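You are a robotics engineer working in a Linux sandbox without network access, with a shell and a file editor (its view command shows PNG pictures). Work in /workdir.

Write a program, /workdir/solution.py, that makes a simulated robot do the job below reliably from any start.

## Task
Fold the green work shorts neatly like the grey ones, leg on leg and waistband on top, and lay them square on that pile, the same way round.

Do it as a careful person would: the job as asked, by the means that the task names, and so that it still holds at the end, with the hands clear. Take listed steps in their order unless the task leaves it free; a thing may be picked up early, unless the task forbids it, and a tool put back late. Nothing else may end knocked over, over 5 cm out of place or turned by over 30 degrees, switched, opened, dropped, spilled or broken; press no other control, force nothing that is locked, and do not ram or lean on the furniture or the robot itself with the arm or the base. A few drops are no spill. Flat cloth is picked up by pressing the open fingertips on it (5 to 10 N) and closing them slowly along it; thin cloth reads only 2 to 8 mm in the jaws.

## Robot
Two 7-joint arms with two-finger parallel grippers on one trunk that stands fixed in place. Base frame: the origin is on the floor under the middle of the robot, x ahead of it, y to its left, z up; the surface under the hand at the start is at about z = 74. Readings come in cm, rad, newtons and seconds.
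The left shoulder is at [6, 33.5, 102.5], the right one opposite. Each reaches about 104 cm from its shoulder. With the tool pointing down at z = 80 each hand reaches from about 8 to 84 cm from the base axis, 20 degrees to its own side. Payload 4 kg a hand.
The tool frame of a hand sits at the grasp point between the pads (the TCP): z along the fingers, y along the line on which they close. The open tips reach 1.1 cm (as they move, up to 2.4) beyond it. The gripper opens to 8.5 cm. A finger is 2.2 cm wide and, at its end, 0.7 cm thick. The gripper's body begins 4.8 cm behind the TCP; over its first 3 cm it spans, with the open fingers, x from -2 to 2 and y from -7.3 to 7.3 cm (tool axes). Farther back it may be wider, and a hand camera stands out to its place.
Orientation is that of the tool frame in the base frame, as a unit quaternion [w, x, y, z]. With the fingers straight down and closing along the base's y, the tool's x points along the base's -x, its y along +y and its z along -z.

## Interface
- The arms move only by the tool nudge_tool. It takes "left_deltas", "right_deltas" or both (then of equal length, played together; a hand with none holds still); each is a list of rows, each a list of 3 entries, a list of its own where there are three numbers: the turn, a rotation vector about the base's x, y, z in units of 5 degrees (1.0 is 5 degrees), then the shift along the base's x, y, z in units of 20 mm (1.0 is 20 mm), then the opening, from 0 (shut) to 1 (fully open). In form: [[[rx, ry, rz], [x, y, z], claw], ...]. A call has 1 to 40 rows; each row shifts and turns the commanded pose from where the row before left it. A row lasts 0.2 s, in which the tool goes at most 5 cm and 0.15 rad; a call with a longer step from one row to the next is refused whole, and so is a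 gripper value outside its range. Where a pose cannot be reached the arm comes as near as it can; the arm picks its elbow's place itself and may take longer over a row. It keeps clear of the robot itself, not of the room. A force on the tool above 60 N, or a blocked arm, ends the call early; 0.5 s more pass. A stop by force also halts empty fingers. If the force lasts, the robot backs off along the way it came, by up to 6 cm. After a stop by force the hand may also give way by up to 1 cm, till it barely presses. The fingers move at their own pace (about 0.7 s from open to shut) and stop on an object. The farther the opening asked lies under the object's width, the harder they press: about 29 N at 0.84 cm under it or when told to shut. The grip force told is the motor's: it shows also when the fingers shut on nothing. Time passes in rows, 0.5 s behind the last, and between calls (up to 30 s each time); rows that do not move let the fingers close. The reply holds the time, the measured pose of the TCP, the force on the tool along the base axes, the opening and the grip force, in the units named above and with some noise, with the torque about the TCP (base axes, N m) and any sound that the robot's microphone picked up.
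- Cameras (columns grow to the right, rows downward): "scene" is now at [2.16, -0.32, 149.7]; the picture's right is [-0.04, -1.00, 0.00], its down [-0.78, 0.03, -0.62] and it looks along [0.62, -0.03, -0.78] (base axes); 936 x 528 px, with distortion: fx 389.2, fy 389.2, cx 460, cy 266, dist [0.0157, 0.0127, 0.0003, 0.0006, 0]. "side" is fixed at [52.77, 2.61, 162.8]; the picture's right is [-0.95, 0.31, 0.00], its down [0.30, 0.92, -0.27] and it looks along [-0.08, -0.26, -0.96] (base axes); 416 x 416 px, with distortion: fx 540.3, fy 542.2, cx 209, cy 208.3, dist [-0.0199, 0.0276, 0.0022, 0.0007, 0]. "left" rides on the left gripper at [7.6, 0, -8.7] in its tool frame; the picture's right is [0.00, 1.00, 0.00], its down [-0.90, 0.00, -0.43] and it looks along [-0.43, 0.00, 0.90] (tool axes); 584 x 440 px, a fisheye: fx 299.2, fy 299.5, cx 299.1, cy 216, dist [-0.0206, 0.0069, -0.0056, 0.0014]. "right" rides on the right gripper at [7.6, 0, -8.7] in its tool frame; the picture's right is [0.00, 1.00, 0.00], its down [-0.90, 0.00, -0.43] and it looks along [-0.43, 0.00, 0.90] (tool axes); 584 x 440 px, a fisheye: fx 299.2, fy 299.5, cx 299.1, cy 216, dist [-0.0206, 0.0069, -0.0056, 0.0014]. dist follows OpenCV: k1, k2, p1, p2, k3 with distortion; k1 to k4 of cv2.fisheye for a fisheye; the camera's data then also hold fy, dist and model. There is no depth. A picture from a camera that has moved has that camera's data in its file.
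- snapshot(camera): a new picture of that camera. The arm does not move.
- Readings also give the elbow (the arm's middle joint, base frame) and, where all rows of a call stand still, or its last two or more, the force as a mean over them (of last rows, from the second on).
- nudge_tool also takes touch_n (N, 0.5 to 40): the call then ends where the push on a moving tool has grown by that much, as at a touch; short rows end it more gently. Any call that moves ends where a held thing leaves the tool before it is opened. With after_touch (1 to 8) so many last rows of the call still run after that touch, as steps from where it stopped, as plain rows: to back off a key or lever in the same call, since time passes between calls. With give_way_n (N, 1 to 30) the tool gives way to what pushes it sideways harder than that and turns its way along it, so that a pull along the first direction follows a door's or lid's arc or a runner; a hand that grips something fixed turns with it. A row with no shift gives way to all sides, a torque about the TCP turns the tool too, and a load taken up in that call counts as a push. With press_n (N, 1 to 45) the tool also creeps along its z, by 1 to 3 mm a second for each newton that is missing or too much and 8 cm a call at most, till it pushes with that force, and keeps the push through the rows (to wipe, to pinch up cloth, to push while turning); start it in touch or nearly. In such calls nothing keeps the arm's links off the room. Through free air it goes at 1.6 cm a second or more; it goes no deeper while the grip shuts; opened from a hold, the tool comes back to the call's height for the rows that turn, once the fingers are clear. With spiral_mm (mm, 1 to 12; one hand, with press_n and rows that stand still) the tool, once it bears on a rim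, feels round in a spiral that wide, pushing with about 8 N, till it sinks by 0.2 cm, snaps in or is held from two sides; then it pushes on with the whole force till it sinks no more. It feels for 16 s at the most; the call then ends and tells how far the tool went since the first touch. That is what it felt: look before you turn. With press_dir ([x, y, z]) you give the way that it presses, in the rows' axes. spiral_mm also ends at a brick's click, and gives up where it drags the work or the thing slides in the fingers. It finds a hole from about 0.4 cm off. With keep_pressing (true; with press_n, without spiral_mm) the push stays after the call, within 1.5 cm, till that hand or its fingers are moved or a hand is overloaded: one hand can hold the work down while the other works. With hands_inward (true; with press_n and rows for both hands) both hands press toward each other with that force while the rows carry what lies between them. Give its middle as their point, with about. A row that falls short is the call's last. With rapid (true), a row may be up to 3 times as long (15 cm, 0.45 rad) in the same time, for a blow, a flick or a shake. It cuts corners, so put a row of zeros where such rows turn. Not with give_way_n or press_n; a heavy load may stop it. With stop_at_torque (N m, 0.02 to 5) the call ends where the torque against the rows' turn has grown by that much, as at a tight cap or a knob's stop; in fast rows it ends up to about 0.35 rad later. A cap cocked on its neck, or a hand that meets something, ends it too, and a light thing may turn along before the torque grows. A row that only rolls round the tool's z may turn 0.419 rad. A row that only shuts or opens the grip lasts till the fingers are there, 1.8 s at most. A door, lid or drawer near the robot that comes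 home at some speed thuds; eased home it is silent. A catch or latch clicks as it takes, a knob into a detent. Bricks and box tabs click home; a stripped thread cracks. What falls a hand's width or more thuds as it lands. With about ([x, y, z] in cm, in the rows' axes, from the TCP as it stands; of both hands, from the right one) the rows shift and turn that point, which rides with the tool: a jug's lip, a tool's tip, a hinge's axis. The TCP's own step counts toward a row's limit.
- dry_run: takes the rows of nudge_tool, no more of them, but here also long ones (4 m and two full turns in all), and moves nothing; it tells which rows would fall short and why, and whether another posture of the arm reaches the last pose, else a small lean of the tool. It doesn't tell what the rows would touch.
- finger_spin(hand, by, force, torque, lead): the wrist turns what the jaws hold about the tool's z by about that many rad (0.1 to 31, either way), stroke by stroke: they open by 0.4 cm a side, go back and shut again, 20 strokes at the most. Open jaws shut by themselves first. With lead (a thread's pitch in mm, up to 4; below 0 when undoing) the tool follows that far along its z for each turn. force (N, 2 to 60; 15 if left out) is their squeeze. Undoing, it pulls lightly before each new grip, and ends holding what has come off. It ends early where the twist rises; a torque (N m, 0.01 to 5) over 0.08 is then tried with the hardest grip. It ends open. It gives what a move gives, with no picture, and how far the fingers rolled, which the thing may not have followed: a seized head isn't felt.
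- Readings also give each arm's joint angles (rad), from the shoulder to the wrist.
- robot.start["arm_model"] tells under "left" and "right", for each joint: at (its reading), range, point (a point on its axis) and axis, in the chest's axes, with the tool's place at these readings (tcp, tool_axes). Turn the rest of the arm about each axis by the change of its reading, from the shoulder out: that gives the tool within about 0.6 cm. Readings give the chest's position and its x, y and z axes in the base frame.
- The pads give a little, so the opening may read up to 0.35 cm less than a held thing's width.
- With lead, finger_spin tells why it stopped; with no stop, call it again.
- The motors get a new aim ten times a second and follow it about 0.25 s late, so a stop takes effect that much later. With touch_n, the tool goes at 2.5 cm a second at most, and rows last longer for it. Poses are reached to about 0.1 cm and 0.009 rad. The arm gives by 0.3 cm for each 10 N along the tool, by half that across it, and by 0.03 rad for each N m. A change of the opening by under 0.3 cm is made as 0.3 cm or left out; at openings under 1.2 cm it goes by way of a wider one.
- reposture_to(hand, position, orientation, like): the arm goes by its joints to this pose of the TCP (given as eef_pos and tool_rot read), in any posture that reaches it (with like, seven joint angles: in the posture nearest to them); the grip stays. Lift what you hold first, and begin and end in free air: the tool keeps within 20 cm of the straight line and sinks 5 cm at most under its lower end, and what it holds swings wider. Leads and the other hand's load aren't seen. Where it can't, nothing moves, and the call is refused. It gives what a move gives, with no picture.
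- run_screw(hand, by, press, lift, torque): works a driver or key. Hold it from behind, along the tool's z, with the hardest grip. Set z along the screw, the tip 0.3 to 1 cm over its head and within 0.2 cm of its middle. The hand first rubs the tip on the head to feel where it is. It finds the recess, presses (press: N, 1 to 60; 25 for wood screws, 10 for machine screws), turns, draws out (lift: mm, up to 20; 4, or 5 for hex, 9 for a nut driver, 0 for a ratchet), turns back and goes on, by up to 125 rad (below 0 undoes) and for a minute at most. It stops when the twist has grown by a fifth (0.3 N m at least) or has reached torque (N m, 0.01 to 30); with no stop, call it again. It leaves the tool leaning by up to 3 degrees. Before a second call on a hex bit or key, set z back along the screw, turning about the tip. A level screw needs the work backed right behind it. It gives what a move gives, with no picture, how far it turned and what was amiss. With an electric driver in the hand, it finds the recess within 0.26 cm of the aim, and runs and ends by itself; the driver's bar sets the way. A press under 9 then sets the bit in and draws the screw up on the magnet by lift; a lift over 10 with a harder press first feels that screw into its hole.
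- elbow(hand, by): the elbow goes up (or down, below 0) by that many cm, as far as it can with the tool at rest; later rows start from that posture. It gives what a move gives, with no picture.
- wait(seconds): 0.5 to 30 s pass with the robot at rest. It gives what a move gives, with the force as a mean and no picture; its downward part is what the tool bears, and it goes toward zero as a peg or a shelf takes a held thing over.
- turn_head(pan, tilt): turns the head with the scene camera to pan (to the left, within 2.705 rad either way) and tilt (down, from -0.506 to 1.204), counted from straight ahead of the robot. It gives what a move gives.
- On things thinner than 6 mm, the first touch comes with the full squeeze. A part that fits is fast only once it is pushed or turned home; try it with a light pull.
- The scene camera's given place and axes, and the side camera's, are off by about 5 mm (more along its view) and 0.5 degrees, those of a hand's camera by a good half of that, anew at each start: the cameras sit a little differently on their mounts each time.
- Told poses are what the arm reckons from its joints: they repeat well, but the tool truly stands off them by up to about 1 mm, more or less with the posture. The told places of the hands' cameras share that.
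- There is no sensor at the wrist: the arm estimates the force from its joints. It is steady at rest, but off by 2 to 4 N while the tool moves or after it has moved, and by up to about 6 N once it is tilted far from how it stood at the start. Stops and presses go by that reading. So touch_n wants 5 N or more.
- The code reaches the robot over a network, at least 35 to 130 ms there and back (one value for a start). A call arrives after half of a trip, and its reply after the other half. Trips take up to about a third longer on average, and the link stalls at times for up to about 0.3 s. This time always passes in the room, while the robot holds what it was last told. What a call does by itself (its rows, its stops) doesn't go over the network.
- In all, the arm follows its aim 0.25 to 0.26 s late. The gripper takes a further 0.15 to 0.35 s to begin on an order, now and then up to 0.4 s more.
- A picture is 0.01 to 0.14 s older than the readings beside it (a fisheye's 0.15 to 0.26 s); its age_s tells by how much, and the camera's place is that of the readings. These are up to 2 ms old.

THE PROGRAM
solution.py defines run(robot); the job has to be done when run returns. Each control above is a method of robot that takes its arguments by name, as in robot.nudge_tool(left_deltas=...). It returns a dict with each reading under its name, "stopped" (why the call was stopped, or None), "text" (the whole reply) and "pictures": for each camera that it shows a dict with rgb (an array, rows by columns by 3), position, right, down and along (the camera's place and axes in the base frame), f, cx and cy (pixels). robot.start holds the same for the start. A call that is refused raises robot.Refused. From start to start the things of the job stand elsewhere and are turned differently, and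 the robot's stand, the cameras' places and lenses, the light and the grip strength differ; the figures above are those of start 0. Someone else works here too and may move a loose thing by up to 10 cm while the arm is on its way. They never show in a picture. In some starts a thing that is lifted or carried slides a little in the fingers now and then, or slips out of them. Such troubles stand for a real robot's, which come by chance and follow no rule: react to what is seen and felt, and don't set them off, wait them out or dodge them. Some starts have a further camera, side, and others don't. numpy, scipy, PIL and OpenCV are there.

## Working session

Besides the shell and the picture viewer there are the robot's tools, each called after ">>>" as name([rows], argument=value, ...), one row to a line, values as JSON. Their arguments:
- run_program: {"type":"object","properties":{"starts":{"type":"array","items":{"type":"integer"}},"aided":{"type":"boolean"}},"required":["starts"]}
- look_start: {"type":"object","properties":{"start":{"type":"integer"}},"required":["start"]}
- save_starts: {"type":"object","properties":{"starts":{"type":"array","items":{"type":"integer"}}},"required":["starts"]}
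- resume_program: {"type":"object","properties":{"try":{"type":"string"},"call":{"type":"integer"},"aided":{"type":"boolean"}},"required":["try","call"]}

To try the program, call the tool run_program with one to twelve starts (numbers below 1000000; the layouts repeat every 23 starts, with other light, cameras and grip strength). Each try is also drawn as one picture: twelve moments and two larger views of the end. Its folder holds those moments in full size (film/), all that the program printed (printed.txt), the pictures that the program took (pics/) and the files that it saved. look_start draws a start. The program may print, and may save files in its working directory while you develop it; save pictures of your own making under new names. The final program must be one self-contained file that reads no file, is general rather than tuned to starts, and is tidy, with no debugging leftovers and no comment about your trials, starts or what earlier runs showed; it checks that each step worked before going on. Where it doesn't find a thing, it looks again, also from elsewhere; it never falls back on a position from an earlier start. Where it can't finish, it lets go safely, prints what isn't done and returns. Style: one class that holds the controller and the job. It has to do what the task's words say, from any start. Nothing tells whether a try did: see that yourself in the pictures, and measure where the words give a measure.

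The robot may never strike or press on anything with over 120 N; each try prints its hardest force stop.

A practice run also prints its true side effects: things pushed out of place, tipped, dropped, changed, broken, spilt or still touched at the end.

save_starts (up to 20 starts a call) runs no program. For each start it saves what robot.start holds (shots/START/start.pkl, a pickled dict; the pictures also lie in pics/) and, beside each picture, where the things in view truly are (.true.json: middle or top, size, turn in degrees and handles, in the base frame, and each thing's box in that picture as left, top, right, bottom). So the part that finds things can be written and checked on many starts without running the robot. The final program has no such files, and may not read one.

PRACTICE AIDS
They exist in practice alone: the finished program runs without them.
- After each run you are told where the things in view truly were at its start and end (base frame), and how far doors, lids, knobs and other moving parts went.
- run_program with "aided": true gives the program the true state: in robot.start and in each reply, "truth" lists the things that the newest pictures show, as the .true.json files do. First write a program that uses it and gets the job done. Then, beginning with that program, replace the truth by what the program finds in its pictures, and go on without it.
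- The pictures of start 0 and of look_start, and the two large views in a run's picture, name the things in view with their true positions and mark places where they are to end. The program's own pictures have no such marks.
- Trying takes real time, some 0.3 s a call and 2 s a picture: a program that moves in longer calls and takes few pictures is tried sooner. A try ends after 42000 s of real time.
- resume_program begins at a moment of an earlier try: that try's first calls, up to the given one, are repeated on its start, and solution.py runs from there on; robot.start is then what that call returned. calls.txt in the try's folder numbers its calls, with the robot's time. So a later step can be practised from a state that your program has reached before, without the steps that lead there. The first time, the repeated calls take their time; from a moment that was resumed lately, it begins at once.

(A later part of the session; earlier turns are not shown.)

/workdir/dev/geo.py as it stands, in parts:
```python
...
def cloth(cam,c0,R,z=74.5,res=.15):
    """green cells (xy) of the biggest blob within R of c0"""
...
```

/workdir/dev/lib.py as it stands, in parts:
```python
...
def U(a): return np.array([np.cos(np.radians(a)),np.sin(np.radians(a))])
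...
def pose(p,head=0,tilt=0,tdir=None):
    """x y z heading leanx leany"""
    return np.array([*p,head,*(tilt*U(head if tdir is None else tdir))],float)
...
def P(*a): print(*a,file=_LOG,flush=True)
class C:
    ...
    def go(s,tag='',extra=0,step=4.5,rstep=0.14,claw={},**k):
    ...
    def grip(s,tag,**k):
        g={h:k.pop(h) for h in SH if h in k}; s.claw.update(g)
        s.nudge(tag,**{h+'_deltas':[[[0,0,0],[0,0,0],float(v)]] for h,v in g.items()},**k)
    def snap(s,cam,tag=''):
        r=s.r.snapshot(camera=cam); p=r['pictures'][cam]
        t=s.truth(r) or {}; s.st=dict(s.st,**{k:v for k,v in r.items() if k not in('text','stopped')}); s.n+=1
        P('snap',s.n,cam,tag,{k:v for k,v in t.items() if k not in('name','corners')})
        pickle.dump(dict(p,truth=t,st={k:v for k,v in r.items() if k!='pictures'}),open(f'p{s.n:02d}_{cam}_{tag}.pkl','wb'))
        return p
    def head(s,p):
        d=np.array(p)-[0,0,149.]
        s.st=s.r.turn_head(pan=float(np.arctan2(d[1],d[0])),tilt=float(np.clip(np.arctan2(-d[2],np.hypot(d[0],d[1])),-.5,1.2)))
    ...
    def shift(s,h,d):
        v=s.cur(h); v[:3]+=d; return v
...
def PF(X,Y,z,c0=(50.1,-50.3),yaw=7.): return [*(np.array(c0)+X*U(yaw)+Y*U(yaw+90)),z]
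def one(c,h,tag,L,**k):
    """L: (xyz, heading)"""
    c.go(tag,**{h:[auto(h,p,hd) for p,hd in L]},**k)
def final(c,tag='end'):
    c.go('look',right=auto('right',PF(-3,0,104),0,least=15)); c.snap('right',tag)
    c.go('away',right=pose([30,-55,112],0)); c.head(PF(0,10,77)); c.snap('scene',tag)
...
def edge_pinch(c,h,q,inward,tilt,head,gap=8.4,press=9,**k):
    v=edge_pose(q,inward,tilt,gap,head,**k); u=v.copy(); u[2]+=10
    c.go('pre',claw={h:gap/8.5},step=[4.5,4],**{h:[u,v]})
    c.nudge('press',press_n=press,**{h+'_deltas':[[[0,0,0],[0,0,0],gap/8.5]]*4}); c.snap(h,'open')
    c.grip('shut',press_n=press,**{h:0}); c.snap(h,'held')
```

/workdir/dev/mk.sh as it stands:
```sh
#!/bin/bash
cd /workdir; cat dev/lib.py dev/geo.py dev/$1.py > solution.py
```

>>> resume_program(try="025_start126", call=66, aided=true)

```text
start 126: the program ran to its end; ended at 136 s after 12 calls; force stops 0; side effects: none; picture: runs/027_start126/film.png
truly, at the start (base frame, cm): green shorts middle [44.3, -2.2, 77.3], its own corners (two of the hem, then the upper outer ends) [[39.4, -1.7, 74.1], [41.4, -13.4, 74.1], [52.4, -13.4, 74.4], [53.1, 1.7, 74.3]], the middle of its top edge [47.3, -9.5, 74.1], 19% lying open; folded grey shorts middle [50.1, -50.3, 76.4], turned -83.0 degrees; folded grey shorts middle [48.4, -52.0, 74.8], turned -85.0 degrees; notched end middle [34.3, 38.5, 82.5], turned -84.0 degrees; sample box middle [52.6, 40.9, 82.6], turned -84.0 degrees; plain end middle [33.8, 43.3, 82.5], turned -84.0 degrees
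truly, at the end (base frame, cm): green shorts middle [44.1, -19.0, 75.4], its own corners (two of the hem, then the upper outer ends) [[37.5, -27.4, 74.5], [27.7, -29.0, 75.4], [43.1, -35.2, 76.9], [43.3, -33.4, 77.3]], the middle of its top edge [59.9, -30.4, 76.6], 30% lying open; plain end middle [33.8, 43.3, 82.5], turned -84.0 degrees; notched end middle [34.3, 38.5, 82.5], turned -84.0 degrees; sample box middle [52.6, 40.9, 82.6], turned -84.0 degrees; folded grey shorts middle [50.1, -50.3, 76.4], turned -83.0 degrees; plywood back middle [33.3, 61.4, 81.1], turned -84.0 degrees; folded grey shorts middle [48.4, -52.0, 74.8], turned -85.0 degrees; three-socket carton middle [56.2, 67.7, 82.9], turned -122.0 degrees; four-switch carton middle [48.5, 72.8, 81.5], turned 60.0 degrees
```

```bash
cd /workdir; R=$(ls -d runs/* | tail -1); echo $R; cut -c1-260 $R/log.txt; tail -1 $R/calls.txt; python dev/top.py 2 0.1 20 70 -50 20 "r:$R/p*scene_mid.pkl" "r:$R/p*side_down.pkl" "r:$R/p*left_up.pkl" "$R/p*scene_pack.pkl"
```

```text
runs/027_start126
[back] t=120.7 real=10 | l [36.4, 16.1, 83.1] F[-0.5, -1.3, -0.2] gap 1.04 | r [42.0, -49.9, 107.9] F[-0.3, -0.3, -0.4] gap 8.51 
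[fold] t=125.0 real=49 | l [48.4, -26.8, 84.0] F[-1.5, 1.4, 0.5] gap 1.04 | r [42.0, -50.0, 107.9] F[-0.2, -0.3, -0.2] gap 8.51 
snap 1 scene mid {'centre': [43.7, -18.3, 76.7], 'top_z': 85.5, 'own_corners': [[37.5, -27.4, 74.6], [27.7, -29.0, 75.4], [40.8, -25.7, 84.0], [42.0, -24.9, 83.0]], 'lies_open': 0.24, 'neck': [50.5, -19.3, 83.8]}
snap 2 side mid {'centre': [43.7, -18.3, 76.7], 'top_z': 85.5, 'own_corners': [[37.5, -27.4, 74.6], [27.7, -29.0, 75.4], [40.8, -25.7, 84.0], [42.0, -24.9, 83.0]], 'lies_open': 0.24, 'neck': [50.3, -19.3, 83.6]}
[fold] t=126.3 real=67 | l [48.7, -28.3, 79.1] F[-1.2, 1.1, 1.5] gap 1.04 | r [42.0, -50.0, 107.9] F[-0.2, -0.3, -0.3] gap 8.51 
snap 3 side down {'centre': [43.8, -18.6, 75.6], 'top_z': 81.9, 'own_corners': [[37.5, -27.4, 74.4], [27.7, -29.0, 75.4], [41.1, -27.5, 79.3], [43.0, -26.2, 79.0]], 'lies_open': 0.26, 'neck': [51.8, -21.7, 80.8]}
[open] t=128.6 real=92 | l [48.7, -28.2, 79.1] F[0.0, 0.7, 2.9] gap 5.17 | r [42.0, -50.0, 107.9] F[-0.3, -0.2, -0.2] gap 8.51 
[up] t=129.8 real=94 | l [48.7, -28.2, 89.1] F[-0.3, 0.3, 1.4] gap 5.17 | r [42.0, -50.0, 107.9] F[-0.3, -0.3, -0.3] gap 8.51 
snap 4 left up {'centre': [44.1, -19.0, 75.4], 'top_z': 78.3, 'own_corners': [[37.5, -27.4, 74.5], [27.7, -29.0, 75.4], [43.1, -35.2, 76.9], [43.3, -33.4, 77.3]], 'lies_open': 0.3, 'neck': [59.9, -30.4, 76.6]}
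[away] t=134.8 real=101 | l [40.0, 41.9, 107.9] F[-1.1, -0.3, 0.5] gap 5.17 | r [42.0, -50.0, 107.9] F[0.1, 0.5, 0.2] gap 8.51 
snap 5 scene pack {'centre': [44.1, -19.0, 75.4], 'top_z': 78.3, 'own_corners': [[37.5, -27.4, 74.5], [27.7, -29.0, 75.4], [43.1, -35.2, 76.9], [43.3, -33.4, 77.3]], 'lies_open': 0.3, 'neck': [59.9, -30.4, 76.6]}
78 136.2 s snapshot
```

View /workdir/out/a.png

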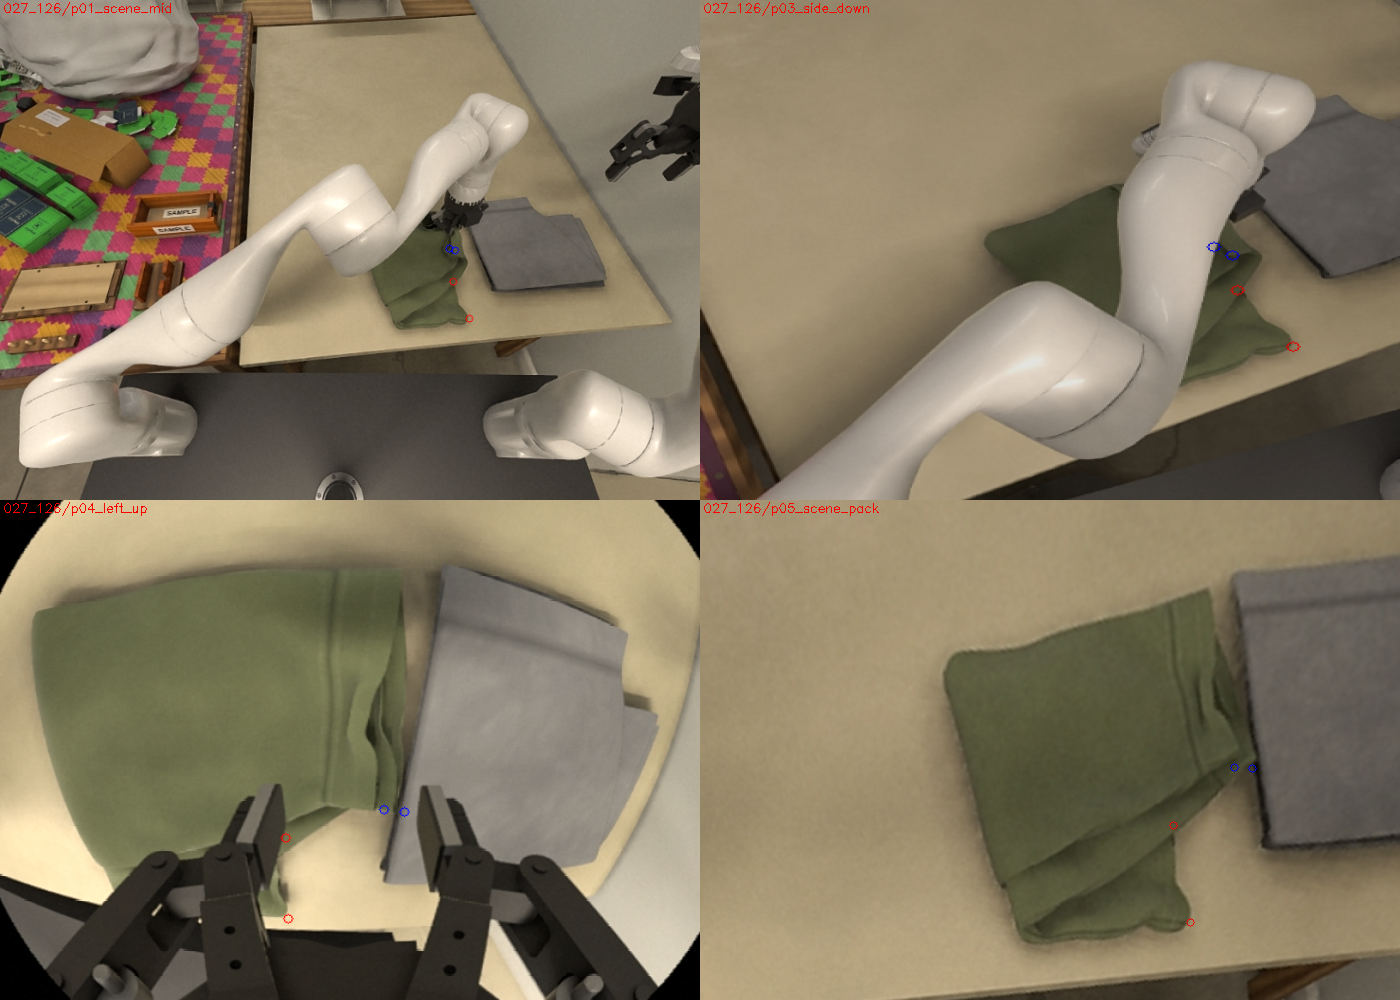

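```bash
cd /workdir; cat > dev/e20.py <<'EOF'
def run(robot):
    c=C(robot); h='right'; n=U(-75); e=U(15)
    q=np.array([42.3,-8.0])
    c.go('look',right=pose([*(q-2*e),92],15),claw={h:1}); p=c.snap(h,'look')
    pts=cloth(p,q,7,76); pts=pts[np.abs((pts-q)@e)<1.2]; q=q+n*((pts-q)@n).min(); P('edge',q)
    edge_pinch(c,h,q,-75,15,15,clear=.3)
    one(c,h,'lift',[([*(q+3*n),84],15),([*(q+9*n),98],15),([50,-28,108],50),(PF(13,3,108),97)],extra=2,step=3.5)
    c.head(PF(10,0,90)); c.snap('scene','hang')
    one(c,h,'lay',[(PF(14,3,103),97),(PF(5,3,95),97),(PF(-4,3,87),97),(PF(-10,3,81.5),97)],step=3)
    c.snap('scene','down')
    c.grip('open',right=.8); c.go('up',right=c.shift(h,[0,0,10]))
    final(c)
EOF
bash dev/mk.sh e20
```

```text
(no output)
```

>>> resume_program(try="027_start126", call=78, aided=true)

```text
start 126: the program ran to its end; ended at 169 s after 19 calls; force stops 0; side effects: none; picture: runs/028_start126/film.png
truly, at the start (base frame, cm): green shorts middle [44.3, -2.2, 77.3], its own corners (two of the hem, then the upper outer ends) [[39.4, -1.7, 74.1], [41.4, -13.4, 74.1], [52.4, -13.4, 74.4], [53.1, 1.7, 74.3]], the middle of its top edge [47.3, -9.5, 74.1], 19% lying open; folded grey shorts middle [50.1, -50.3, 76.4], turned -83.0 degrees; folded grey shorts middle [48.4, -52.0, 74.8], turned -85.0 degrees; notched end middle [34.3, 38.5, 82.5], turned -84.0 degrees; sample box middle [52.6, 40.9, 82.6], turned -84.0 degrees; plain end middle [33.8, 43.3, 82.5], turned -84.0 degrees
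truly, at the end (base frame, cm): green shorts middle [48.0, -48.5, 79.1], its own corners (two of the hem, then the upper outer ends) [[54.9, -54.0, 78.3], [57.3, -53.0, 78.0], [64.1, -53.2, 77.8], [60.6, -53.3, 79.9]], the middle of its top edge [61.3, -37.1, 79.9], 23% lying open; sample box middle [52.6, 40.9, 82.6], turned -84.0 degrees; folded grey shorts middle [50.1, -50.3, 76.4], turned -83.0 degrees; folded grey shorts middle [48.4, -52.0, 74.8], turned -85.0 degrees
```

```bash
cd /workdir; R=$(ls -d runs/* | tail -1); echo $R; cut -c1-240 $R/log.txt; tail -1 $R/calls.txt; python dev/top.py 3 0.11 25 80 -80 -20 "r:$R/p*right_open.pkl" "r:$R/p*right_held.pkl" "r:$R/p*scene_hang.pkl" "r:$R/p*scene_down.pkl" "$R/p*right_end.pkl" "$R/p*scene_end.pkl"
```

```text
runs/028_start126
[look] t=139.7 real=3 | l [40.0, 41.9, 107.9] F[-1.4, 0.6, 1.2] gap 5.17 | r [40.4, -8.6, 92.0] F[-1.7, 0.3, 0.6] gap 8.51 
snap 1 right look {'centre': [44.1, -19.0, 75.4], 'top_z': 78.3, 'own_corners': [[37.5, -27.4, 74.5], [27.7, -29.0, 75.4], [43.1, -35.2, 76.9], [43.3, -33.4, 77.3]], 'lies_open': 0.3, 'neck': [59.9, -30.4, 76.6]}
edge [42.0705127  -7.14354174]
[pre] t=142.5 real=17 | l [40.0, 41.9, 107.9] F[-1.4, 0.4, 1.1] gap 5.17 | r [43.0, -10.4, 76.5] F[-1.9, 0.5, -0.1] gap 8.51 
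[press] t=144.2 real=32 | l [40.0, 42.0, 107.9] F[-1.4, 0.5, 1.2] gap 5.17 | r [43.0, -10.3, 76.1] F[-3.3, 2.9, 7.0] gap 8.6 
snap 2 right open {'centre': [44.1, -19.0, 75.3], 'top_z': 78.2, 'own_corners': [[37.5, -27.4, 74.5], [27.7, -29.0, 75.4], [43.1, -35.2, 76.9], [43.4, -33.4, 77.4]], 'lies_open': 0.3, 'neck': [59.9, -30.4, 76.6]}
[shut] t=148.3 real=93 | l [40.0, 42.0, 107.9] F[-1.7, 0.5, 1.4] gap 5.17 | r [43.1, -10.3, 77.2] F[-1.1, 0.5, 11.9] gap 0.92 
snap 3 right held {'centre': [43.9, -18.5, 75.5], 'top_z': 79.6, 'own_corners': [[37.4, -27.3, 74.5], [27.7, -28.7, 75.6], [43.1, -35.0, 76.4], [42.3, -31.1, 77.3]], 'lies_open': 0.28, 'neck': [56.6, -29.5, 78.8]}
[lift] t=153.4 real=142 | l [40.0, 42.0, 107.9] F[-0.6, 0.2, 0.8] gap 5.17 | r [62.6, -45.9, 107.4] F[-1.0, -0.8, -3.3] gap 0.76 
snap 4 scene hang {'centre': [62.9, -46.3, 96.1], 'top_z': 109.7, 'own_corners': [[64.1, -51.8, 87.3], [59.9, -52.8, 84.0], [69.0, -52.6, 81.7], [71.3, -50.2, 87.5]], 'lies_open': 0.1, 'neck': [70.1, -41.0, 84.0]}
[lay] t=158.6 real=200 | l [40.0, 42.0, 107.9] F[-0.6, -0.2, 0.9] gap 5.17 | r [39.8, -48.5, 81.7] F[3.2, 0.3, 2.4] gap 0.76 
snap 5 scene down {'centre': [47.7, -48.4, 79.1], 'top_z': 84.1, 'own_corners': [[54.7, -54.0, 78.5], [57.1, -53.0, 78.2], [63.9, -53.2, 78.2], [59.6, -52.8, 81.5]], 'lies_open': 0.22, 'neck': [60.8, -38.5, 81.2]}
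[open] t=160.8 real=227 | l [40.0, 42.0, 107.9] F[-0.4, -0.3, 0.9] gap 5.17 | r [39.8, -48.5, 81.7] F[-1.2, 0.1, -0.4] gap 6.88 
[up] t=162.0 real=236 | l [40.0, 42.0, 107.9] F[-0.8, 0.2, 0.7] gap 5.17 | r [39.8, -48.5, 91.6] F[-1.2, -0.7, -0.5] gap 6.88 
[look] t=165.5 real=238 | l [40.0, 41.9, 107.9] F[-0.3, 0.1, 0.6] gap 5.17 | r [47.0, -50.6, 104.0] F[-1.4, 0.0, -1.8] gap 6.88 
snap 6 right end {'centre': [48.0, -48.5, 79.1], 'top_z': 84.2, 'own_corners': [[54.9, -54.0, 78.3], [57.3, -53.0, 78.0], [64.1, -53.2, 77.8], [60.6, -53.3, 79.9]], 'lies_open': 0.23, 'neck': [61.3, -37.1, 79.9]}
[away] t=167.2 real=240 | l [40.0, 41.9, 107.9] F[-0.4, 0.5, 0.5] gap 5.17 | r [29.9, -54.9, 112.0] F[-0.2, 0.2, 0.7] gap 6.88 
snap 7 scene end {'centre': [48.0, -48.5, 79.1], 'top_z': 84.2, 'own_corners': [[54.9, -54.0, 78.3], [57.3, -53.0, 78.0], [64.1, -53.2, 77.8], [60.6, -53.3, 79.9]], 'lies_open': 0.23, 'neck': [61.3, -37.1, 79.9]}
97 168.6 s snapshot
```

View /workdir/out/a.png

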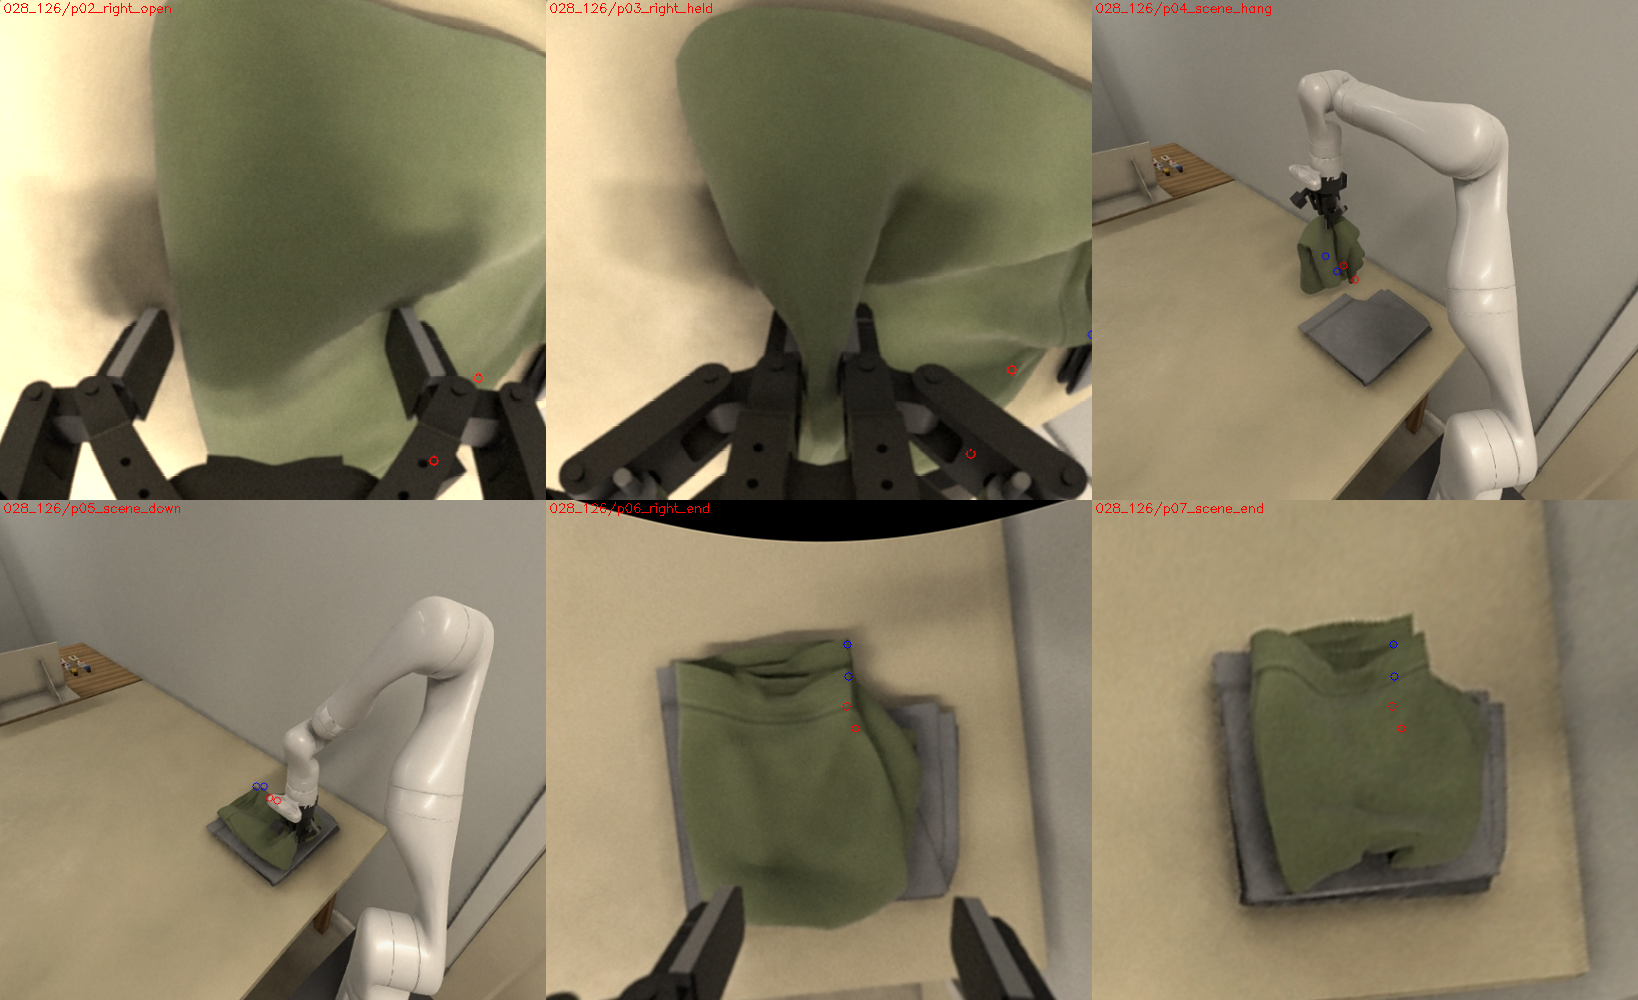

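```bash
cd /workdir; ls; ls dev runs; cat dev/lib.py; cat dev/geo.py; cat dev/mk.sh
```

```text
dev
out
pics
runs
shots
solution.py
start0
dev:
a.py
cnt_e17
cnt_e18
col.py
e1.py
e10.py
e11.py
e12.py
e13.py
e14.py
e15.py
e16.py
e17.py
e18.py
e19.py
e2.py
e20.py
e3.py
e4.py
e5.py
e6.py
e7.py
e8.py
e9.py
frames.py
geo.py
lib.py
mk.sh
mont.py
sheet.py
top.py

runs:
002_start1
004_start0
005_start11
005_start13
005_start4
006_start11
007_start11
008_start11
010_start103
010_start11
010_start126
010_start34
010_start57
010_start80
011_start11
012_start11
013_start126
014_start126
015_start126
016_start126
017_start126
018_start126
019_start126
020_start126
021_start126
022_start126
023_start126
024_start126
025_start126
026_start126
027_start126
028_start126
import numpy as np, cv2, time, pickle, json
from scipy.spatial.transform import Rotation as Rot
FLIP=Rot.from_quat([1,0,0,0])
SH={'left':np.array([6,33.5,102.5]),'right':np.array([6,-33.5,102.5])}
OT={'left':'right','right':'left'}
def U(a): return np.array([np.cos(np.radians(a)),np.sin(np.radians(a))])
def ang(v): return float(np.degrees(np.arctan2(v[1],v[0])))
def pose(p,head=0,tilt=0,tdir=None):
    """x y z heading leanx leany"""
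    return np.array([*p,head,*(tilt*U(head if tdir is None else tdir))],float)
def rot_of(v):
    return Rot.from_rotvec(np.radians([v[5],-v[4],0]))*Rot.from_euler('z',v[3],degrees=True)*FLIP
def ext(gap): return np.sqrt(5.72**2-(gap/2-.55)**2)-3.28
_LOG=open('log.txt','a')
def P(*a): print(*a,file=_LOG,flush=True)
class C:
    def __init__(s,robot):
        s.r=robot; s.st=robot.start; s.n=0; s.t0=time.time()
        s.claw={h:(0.0 if s.st[h+'_grip_force']>5 else min(1,s.st[h+'_finger_gap']/8.5)) for h in SH}
    def pos(s,h): return np.array(s.st[h+'_eef_pos'],float)
    def rot(s,h): q=s.st[h+'_tool_rot']; return Rot.from_quat([*q[1:],q[0]])
    def cur(s,h):
        R=s.rot(h); z=R.apply([0,0,1]); t=np.degrees(np.arccos(np.clip(-z[2],-1,1))); l=t*U(ang(z))
        x=(Rot.from_rotvec(np.radians([l[1],-l[0],0])).inv()*R).apply([1,0,0]); a=ang(x)
        j=s.st[h+'_joint angles']; est=np.degrees(j[6]+j[4]*np.cos(j[5])*(abs(j[5])<1))*(-1 if h=='left' else 1)+ang(s.pos(h)-SH[h])
        a+=360*np.round((est-a)/360)
        return np.array([*s.pos(h),a,*l])
    def log(s,tag):
        st=s.st; w=[l[:170] for l in st['text'].split('\n') if 'reach' in l or 'sound' in l or 'heard' in l or 'left the' in l]
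        P(f"[{tag}] t={st['clock']} real={time.time()-s.t0:.0f}",*[f"| {h[0]} {np.round(s.pos(h),1).tolist()} F{st[h+'_wrist_force']} gap {st[h+'_finger_gap']}" for h in SH],(st['stopped'] or '')[:70],*w)
        if any('reach' in l for l in w) and 'shut' not in tag: raise RuntimeError('short')
    def truth(s,st=None):
        for t in (st or s.st).get('truth',[]) or []:
            if t['name']=='green shorts': return t
    def oc(s): return np.array(s.truth()['own_corners'])
    def nudge(s,tag='',**k):
        s.st=s.r.nudge_tool(**k); s.log(tag); return s.st
    def go(s,tag='',extra=0,step=4.5,rstep=0.14,claw={},**k):
        g={h:k.pop(h) for h in SH if h in k}
        g={h:np.atleast_2d(v) for h,v in g.items()}
        cur={h:s.cur(h) for h in g}; V={h:[cur[h]] for h in g}
        for i in range(len(next(iter(g.values())))):
            st=step[i] if np.ndim(step) else step
            n=1
            for h in g:
                d=g[h][i]-V[h][-1]
                n=max(n,int(np.ceil(max(np.linalg.norm(d[:3])/st,np.radians(np.hypot(abs(d[3])+.45*np.linalg.norm(d[4:]),np.linalg.norm(d[4:])))/rstep)-1e-6)))
            for h in g: V[h]+=list(np.linspace(V[h][-1],g[h][i],n+1)[1:])
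        rows={}
        for h in g:
            s.claw[h]=float(claw.get(h,s.claw[h])); R=[rot_of(v) for v in V[h]]
            rows[h]=[[(np.degrees((R[i+1]*R[i].inv()).as_rotvec())/5).tolist(),((V[h][i+1]-V[h][i])[:3]/2).tolist(),s.claw[h]] for i in range(len(R)-1)]+[[[0,0,0],[0,0,0],s.claw[h]]]*extra
        for i in range(0,len(rows[h]),40):
            s.nudge(tag,**{a+'_deltas':b[i:i+40] for a,b in rows.items()},**k)
            if s.st['stopped']: break
    def grip(s,tag,**k):
        g={h:k.pop(h) for h in SH if h in k}; s.claw.update(g)
        s.nudge(tag,**{h+'_deltas':[[[0,0,0],[0,0,0],float(v)]] for h,v in g.items()},**k)
    def snap(s,cam,tag=''):
        r=s.r.snapshot(camera=cam); p=r['pictures'][cam]
        t=s.truth(r) or {}; s.st=dict(s.st,**{k:v for k,v in r.items() if k not in('text','stopped')}); s.n+=1
        P('snap',s.n,cam,tag,{k:v for k,v in t.items() if k not in('name','corners')})
        pickle.dump(dict(p,truth=t,st={k:v for k,v in r.items() if k!='pictures'}),open(f'p{s.n:02d}_{cam}_{tag}.pkl','wb'))
        return p
    def head(s,p):
        d=np.array(p)-[0,0,149.]
        s.st=s.r.turn_head(pan=float(np.arctan2(d[1],d[0])),tilt=float(np.clip(np.arctan2(-d[2],np.hypot(d[0],d[1])),-.5,1.2)))
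    def pinch(s,op=.6,z0=74.3,hover=88,press=7,**k):
        """hand=(xy, heading, tilt)"""
        def at(z): 
            return {h:pose([*(np.array(xy)[:2]-2.3*np.sin(np.radians(t))*U(hd)),z+(2.3*np.cos(np.radians(t))+1.1*np.sin(np.radians(t)))],hd,t) for h,(xy,hd,t) in k.items()}
        a,b=at(hover),at(z0+.6)
        s.go('down',claw={h:op for h in k},step=[4.5,4],**{h:[a[h],b[h]] for h in k})
        s.nudge('press',press_n=press,**{h+'_deltas':[[[0,0,0],[0,0,0],op]]*3 for h in k})
        s.grip('shut',press_n=press,**{h:0 for h in k})
    def shift(s,h,d):
        v=s.cur(h); v[:3]+=d; return v
KEYS={44.25:0,45.1:1,52.82:2,45.28:3,44.96:4,45.14:5,44.31:6,44.99:7,44.91:8,51.1:9,43.67:10,51.32:11}
def variant(robot): return KEYS[robot.start['left_eef_pos'][0]]
PARK={'left':pose([40,42,108],0),'right':pose([42,-50,108],0)}
def auto(h,p,head,lim=70.5,least=0,tdir=None):
    """pose with the least lean away from the shoulder that is in reach"""
    p=np.array(p,float); az=ang(p-SH[h]) if tdir is None else tdir
    for t in sorted(np.arange(-30,100,1.),key=lambda t:abs(t-least)):
        a=np.array([*(np.sin(np.radians(t))*U(az)),-np.cos(np.radians(t))]); w=p-30.95*a; d=w-SH[h]; r=np.linalg.norm(d)
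        if r>lim or r<26: continue
        b=np.arccos(np.clip((r*r+31.4**2-42**2)/(2*r*31.4),-1,1))
        bend=np.arccos(np.clip(a@d/r,-1,1))
        if bend-b<1.45: break
    return pose(p,head,t,az)
def azim(h,p): return ang(np.array(p)[:2]-SH[h][:2])
def both(c,tag,L,heads,lim=70.5,least=0,**k):
    """L: list of (left xyz, right xyz)"""
    c.go(tag,**{h:[auto(h,w[i],heads[i],lim,least) for w in L] for i,h in enumerate(SH)},**k)
def pinch1(c,h,xy,head=None,**k):
    v=auto(h,[*xy[:2],77],0); t=np.hypot(*v[4:])
    if t>0 or head is None: head=azim(h,xy)
    c.pinch(**{h:(xy,head,t)},**k)
def PF(X,Y,z,c0=(50.1,-50.3),yaw=7.): return [*(np.array(c0)+X*U(yaw)+Y*U(yaw+90)),z]
def one(c,h,tag,L,**k):
    """L: (xyz, heading)"""
    c.go(tag,**{h:[auto(h,p,hd) for p,hd in L]},**k)
def final(c,tag='end'):
    c.go('look',right=auto('right',PF(-3,0,104),0,least=15)); c.snap('right',tag)
    c.go('away',right=pose([30,-55,112],0)); c.head(PF(0,10,77)); c.snap('scene',tag)
def cycle(name,n):
    import os
    f='/workdir/dev/cnt_'+name; k=int(open(f).read()) if os.path.exists(f) else 0
    open(f,'w').write(str(k+1)); return k%n
def edge_pose(q,inward,tilt,gap,head,clear=.8,z0=74.2):
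    n=U(inward); s,co=np.sin(np.radians(tilt)),np.cos(np.radians(tilt))
    p=np.array(q)-clear*n+n*(gap/2*co-ext(gap)*s)
    return pose([*p,z0+ext(gap)*co+(gap/2+.7)*s],head,tilt,inward)
def edge_pinch(c,h,q,inward,tilt,head,gap=8.4,press=9,**k):
    v=edge_pose(q,inward,tilt,gap,head,**k); u=v.copy(); u[2]+=10
    c.go('pre',claw={h:gap/8.5},step=[4.5,4],**{h:[u,v]})
    c.nudge('press',press_n=press,**{h+'_deltas':[[[0,0,0],[0,0,0],gap/8.5]]*4}); c.snap(h,'open')
    c.grip('shut',press_n=press,**{h:0}); c.snap(h,'held')
import numpy as np, cv2
def project(cam, P):
    P=np.asarray(P,float); d=P-np.asarray(cam['position'])
    x=d@np.asarray(cam['right']); y=d@np.asarray(cam['down']); z=d@np.asarray(cam['along'])
    k=list(cam.get('dist',[0]*5))
    if cam.get('model')=='fisheye':
        r=np.hypot(x,y); th=np.arctan2(r,z); t2=th*th
        s=th*(1+t2*(k[0]+t2*(k[1]+t2*(k[2]+t2*k[3]))))/np.maximum(r,1e-9)
        u,v=x*s,y*s
    else:
        z=np.maximum(z,1e-3); a,b=x/z,y/z; r2=a*a+b*b
        g=1+r2*(k[0]+r2*(k[1]+r2*k[4]))
        u=a*g+2*k[2]*a*b+k[3]*(r2+2*a*a); v=b*g+k[2]*(r2+2*b*b)+2*k[3]*a*b
    return np.stack([cam['cx']+cam['f']*u, cam['cy']+cam.get('fy',cam['f'])*v],-1)
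def ortho(cam,x0,x1,y0,y1,z,res=0.15):
    xs=np.arange(x1,x0,-res); ys=np.arange(y1,y0,-res)
    X,Y=np.meshgrid(xs,ys,indexing='ij')
    uv=project(cam,np.stack([X,Y,np.full_like(X,z)],-1)).astype(np.float32)
    return cv2.remap(cam['rgb'],uv[...,0],uv[...,1],cv2.INTER_CUBIC)
def chroma(rgb,sig=1.0):
    im=np.log(cv2.GaussianBlur(rgb.astype(np.float32),(0,0),sig)+2)
    return im[...,0]+im[...,2]-2*im[...,1], im[...,2]-im[...,0], im[...,1]
def green(cam):
    s,w,v=chroma(cam['rgb'])
    t=(s>-.24)&(s<-.03)&(w<-.04)&(w>-.45)&(v>np.log(80))
    s0=np.median(s[t]); w0=np.median(w[t])
    m=((s<s0-.11)&(s>s0-.55)&(np.abs(w-w0)<.25)&(v>np.log(22))).astype(np.uint8)
    return cv2.morphologyEx(m,cv2.MORPH_OPEN,np.ones((3,3),np.uint8))
def cloth(cam,c0,R,z=74.5,res=.15):
    """green cells (xy) of the biggest blob within R of c0"""
    xs=np.arange(c0[0]-R,c0[0]+R,res); ys=np.arange(c0[1]-R,c0[1]+R,res); X,Y=np.meshgrid(xs,ys,indexing='ij')
    uv=project(cam,np.stack([X,Y,np.full_like(X,z)],-1)).astype(np.float32)
    m=cv2.remap(green(cam).astype(np.float32),uv[...,0],uv[...,1],cv2.INTER_LINEAR)>.5
    m&=np.hypot(X-c0[0],Y-c0[1])<R
    n,lab,st,_=cv2.connectedComponentsWithStats(m.astype(np.uint8))
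    m=lab==1+np.argmax(st[1:,4])
    return np.stack([X[m],Y[m]],-1)
def tip(cam,guess,d,R=9,z=74.7):
    """corner and inward bisector"""
    p=cloth(cam,guess,R,z); t=p[np.argsort(p@np.asarray(d))[-8:]].mean(0)
    b=p[np.linalg.norm(p-t,axis=1)<4].mean(0)-t
    return t,b/np.linalg.norm(b)
#!/bin/bash
cd /workdir; cat dev/lib.py dev/geo.py dev/$1.py > solution.py
```

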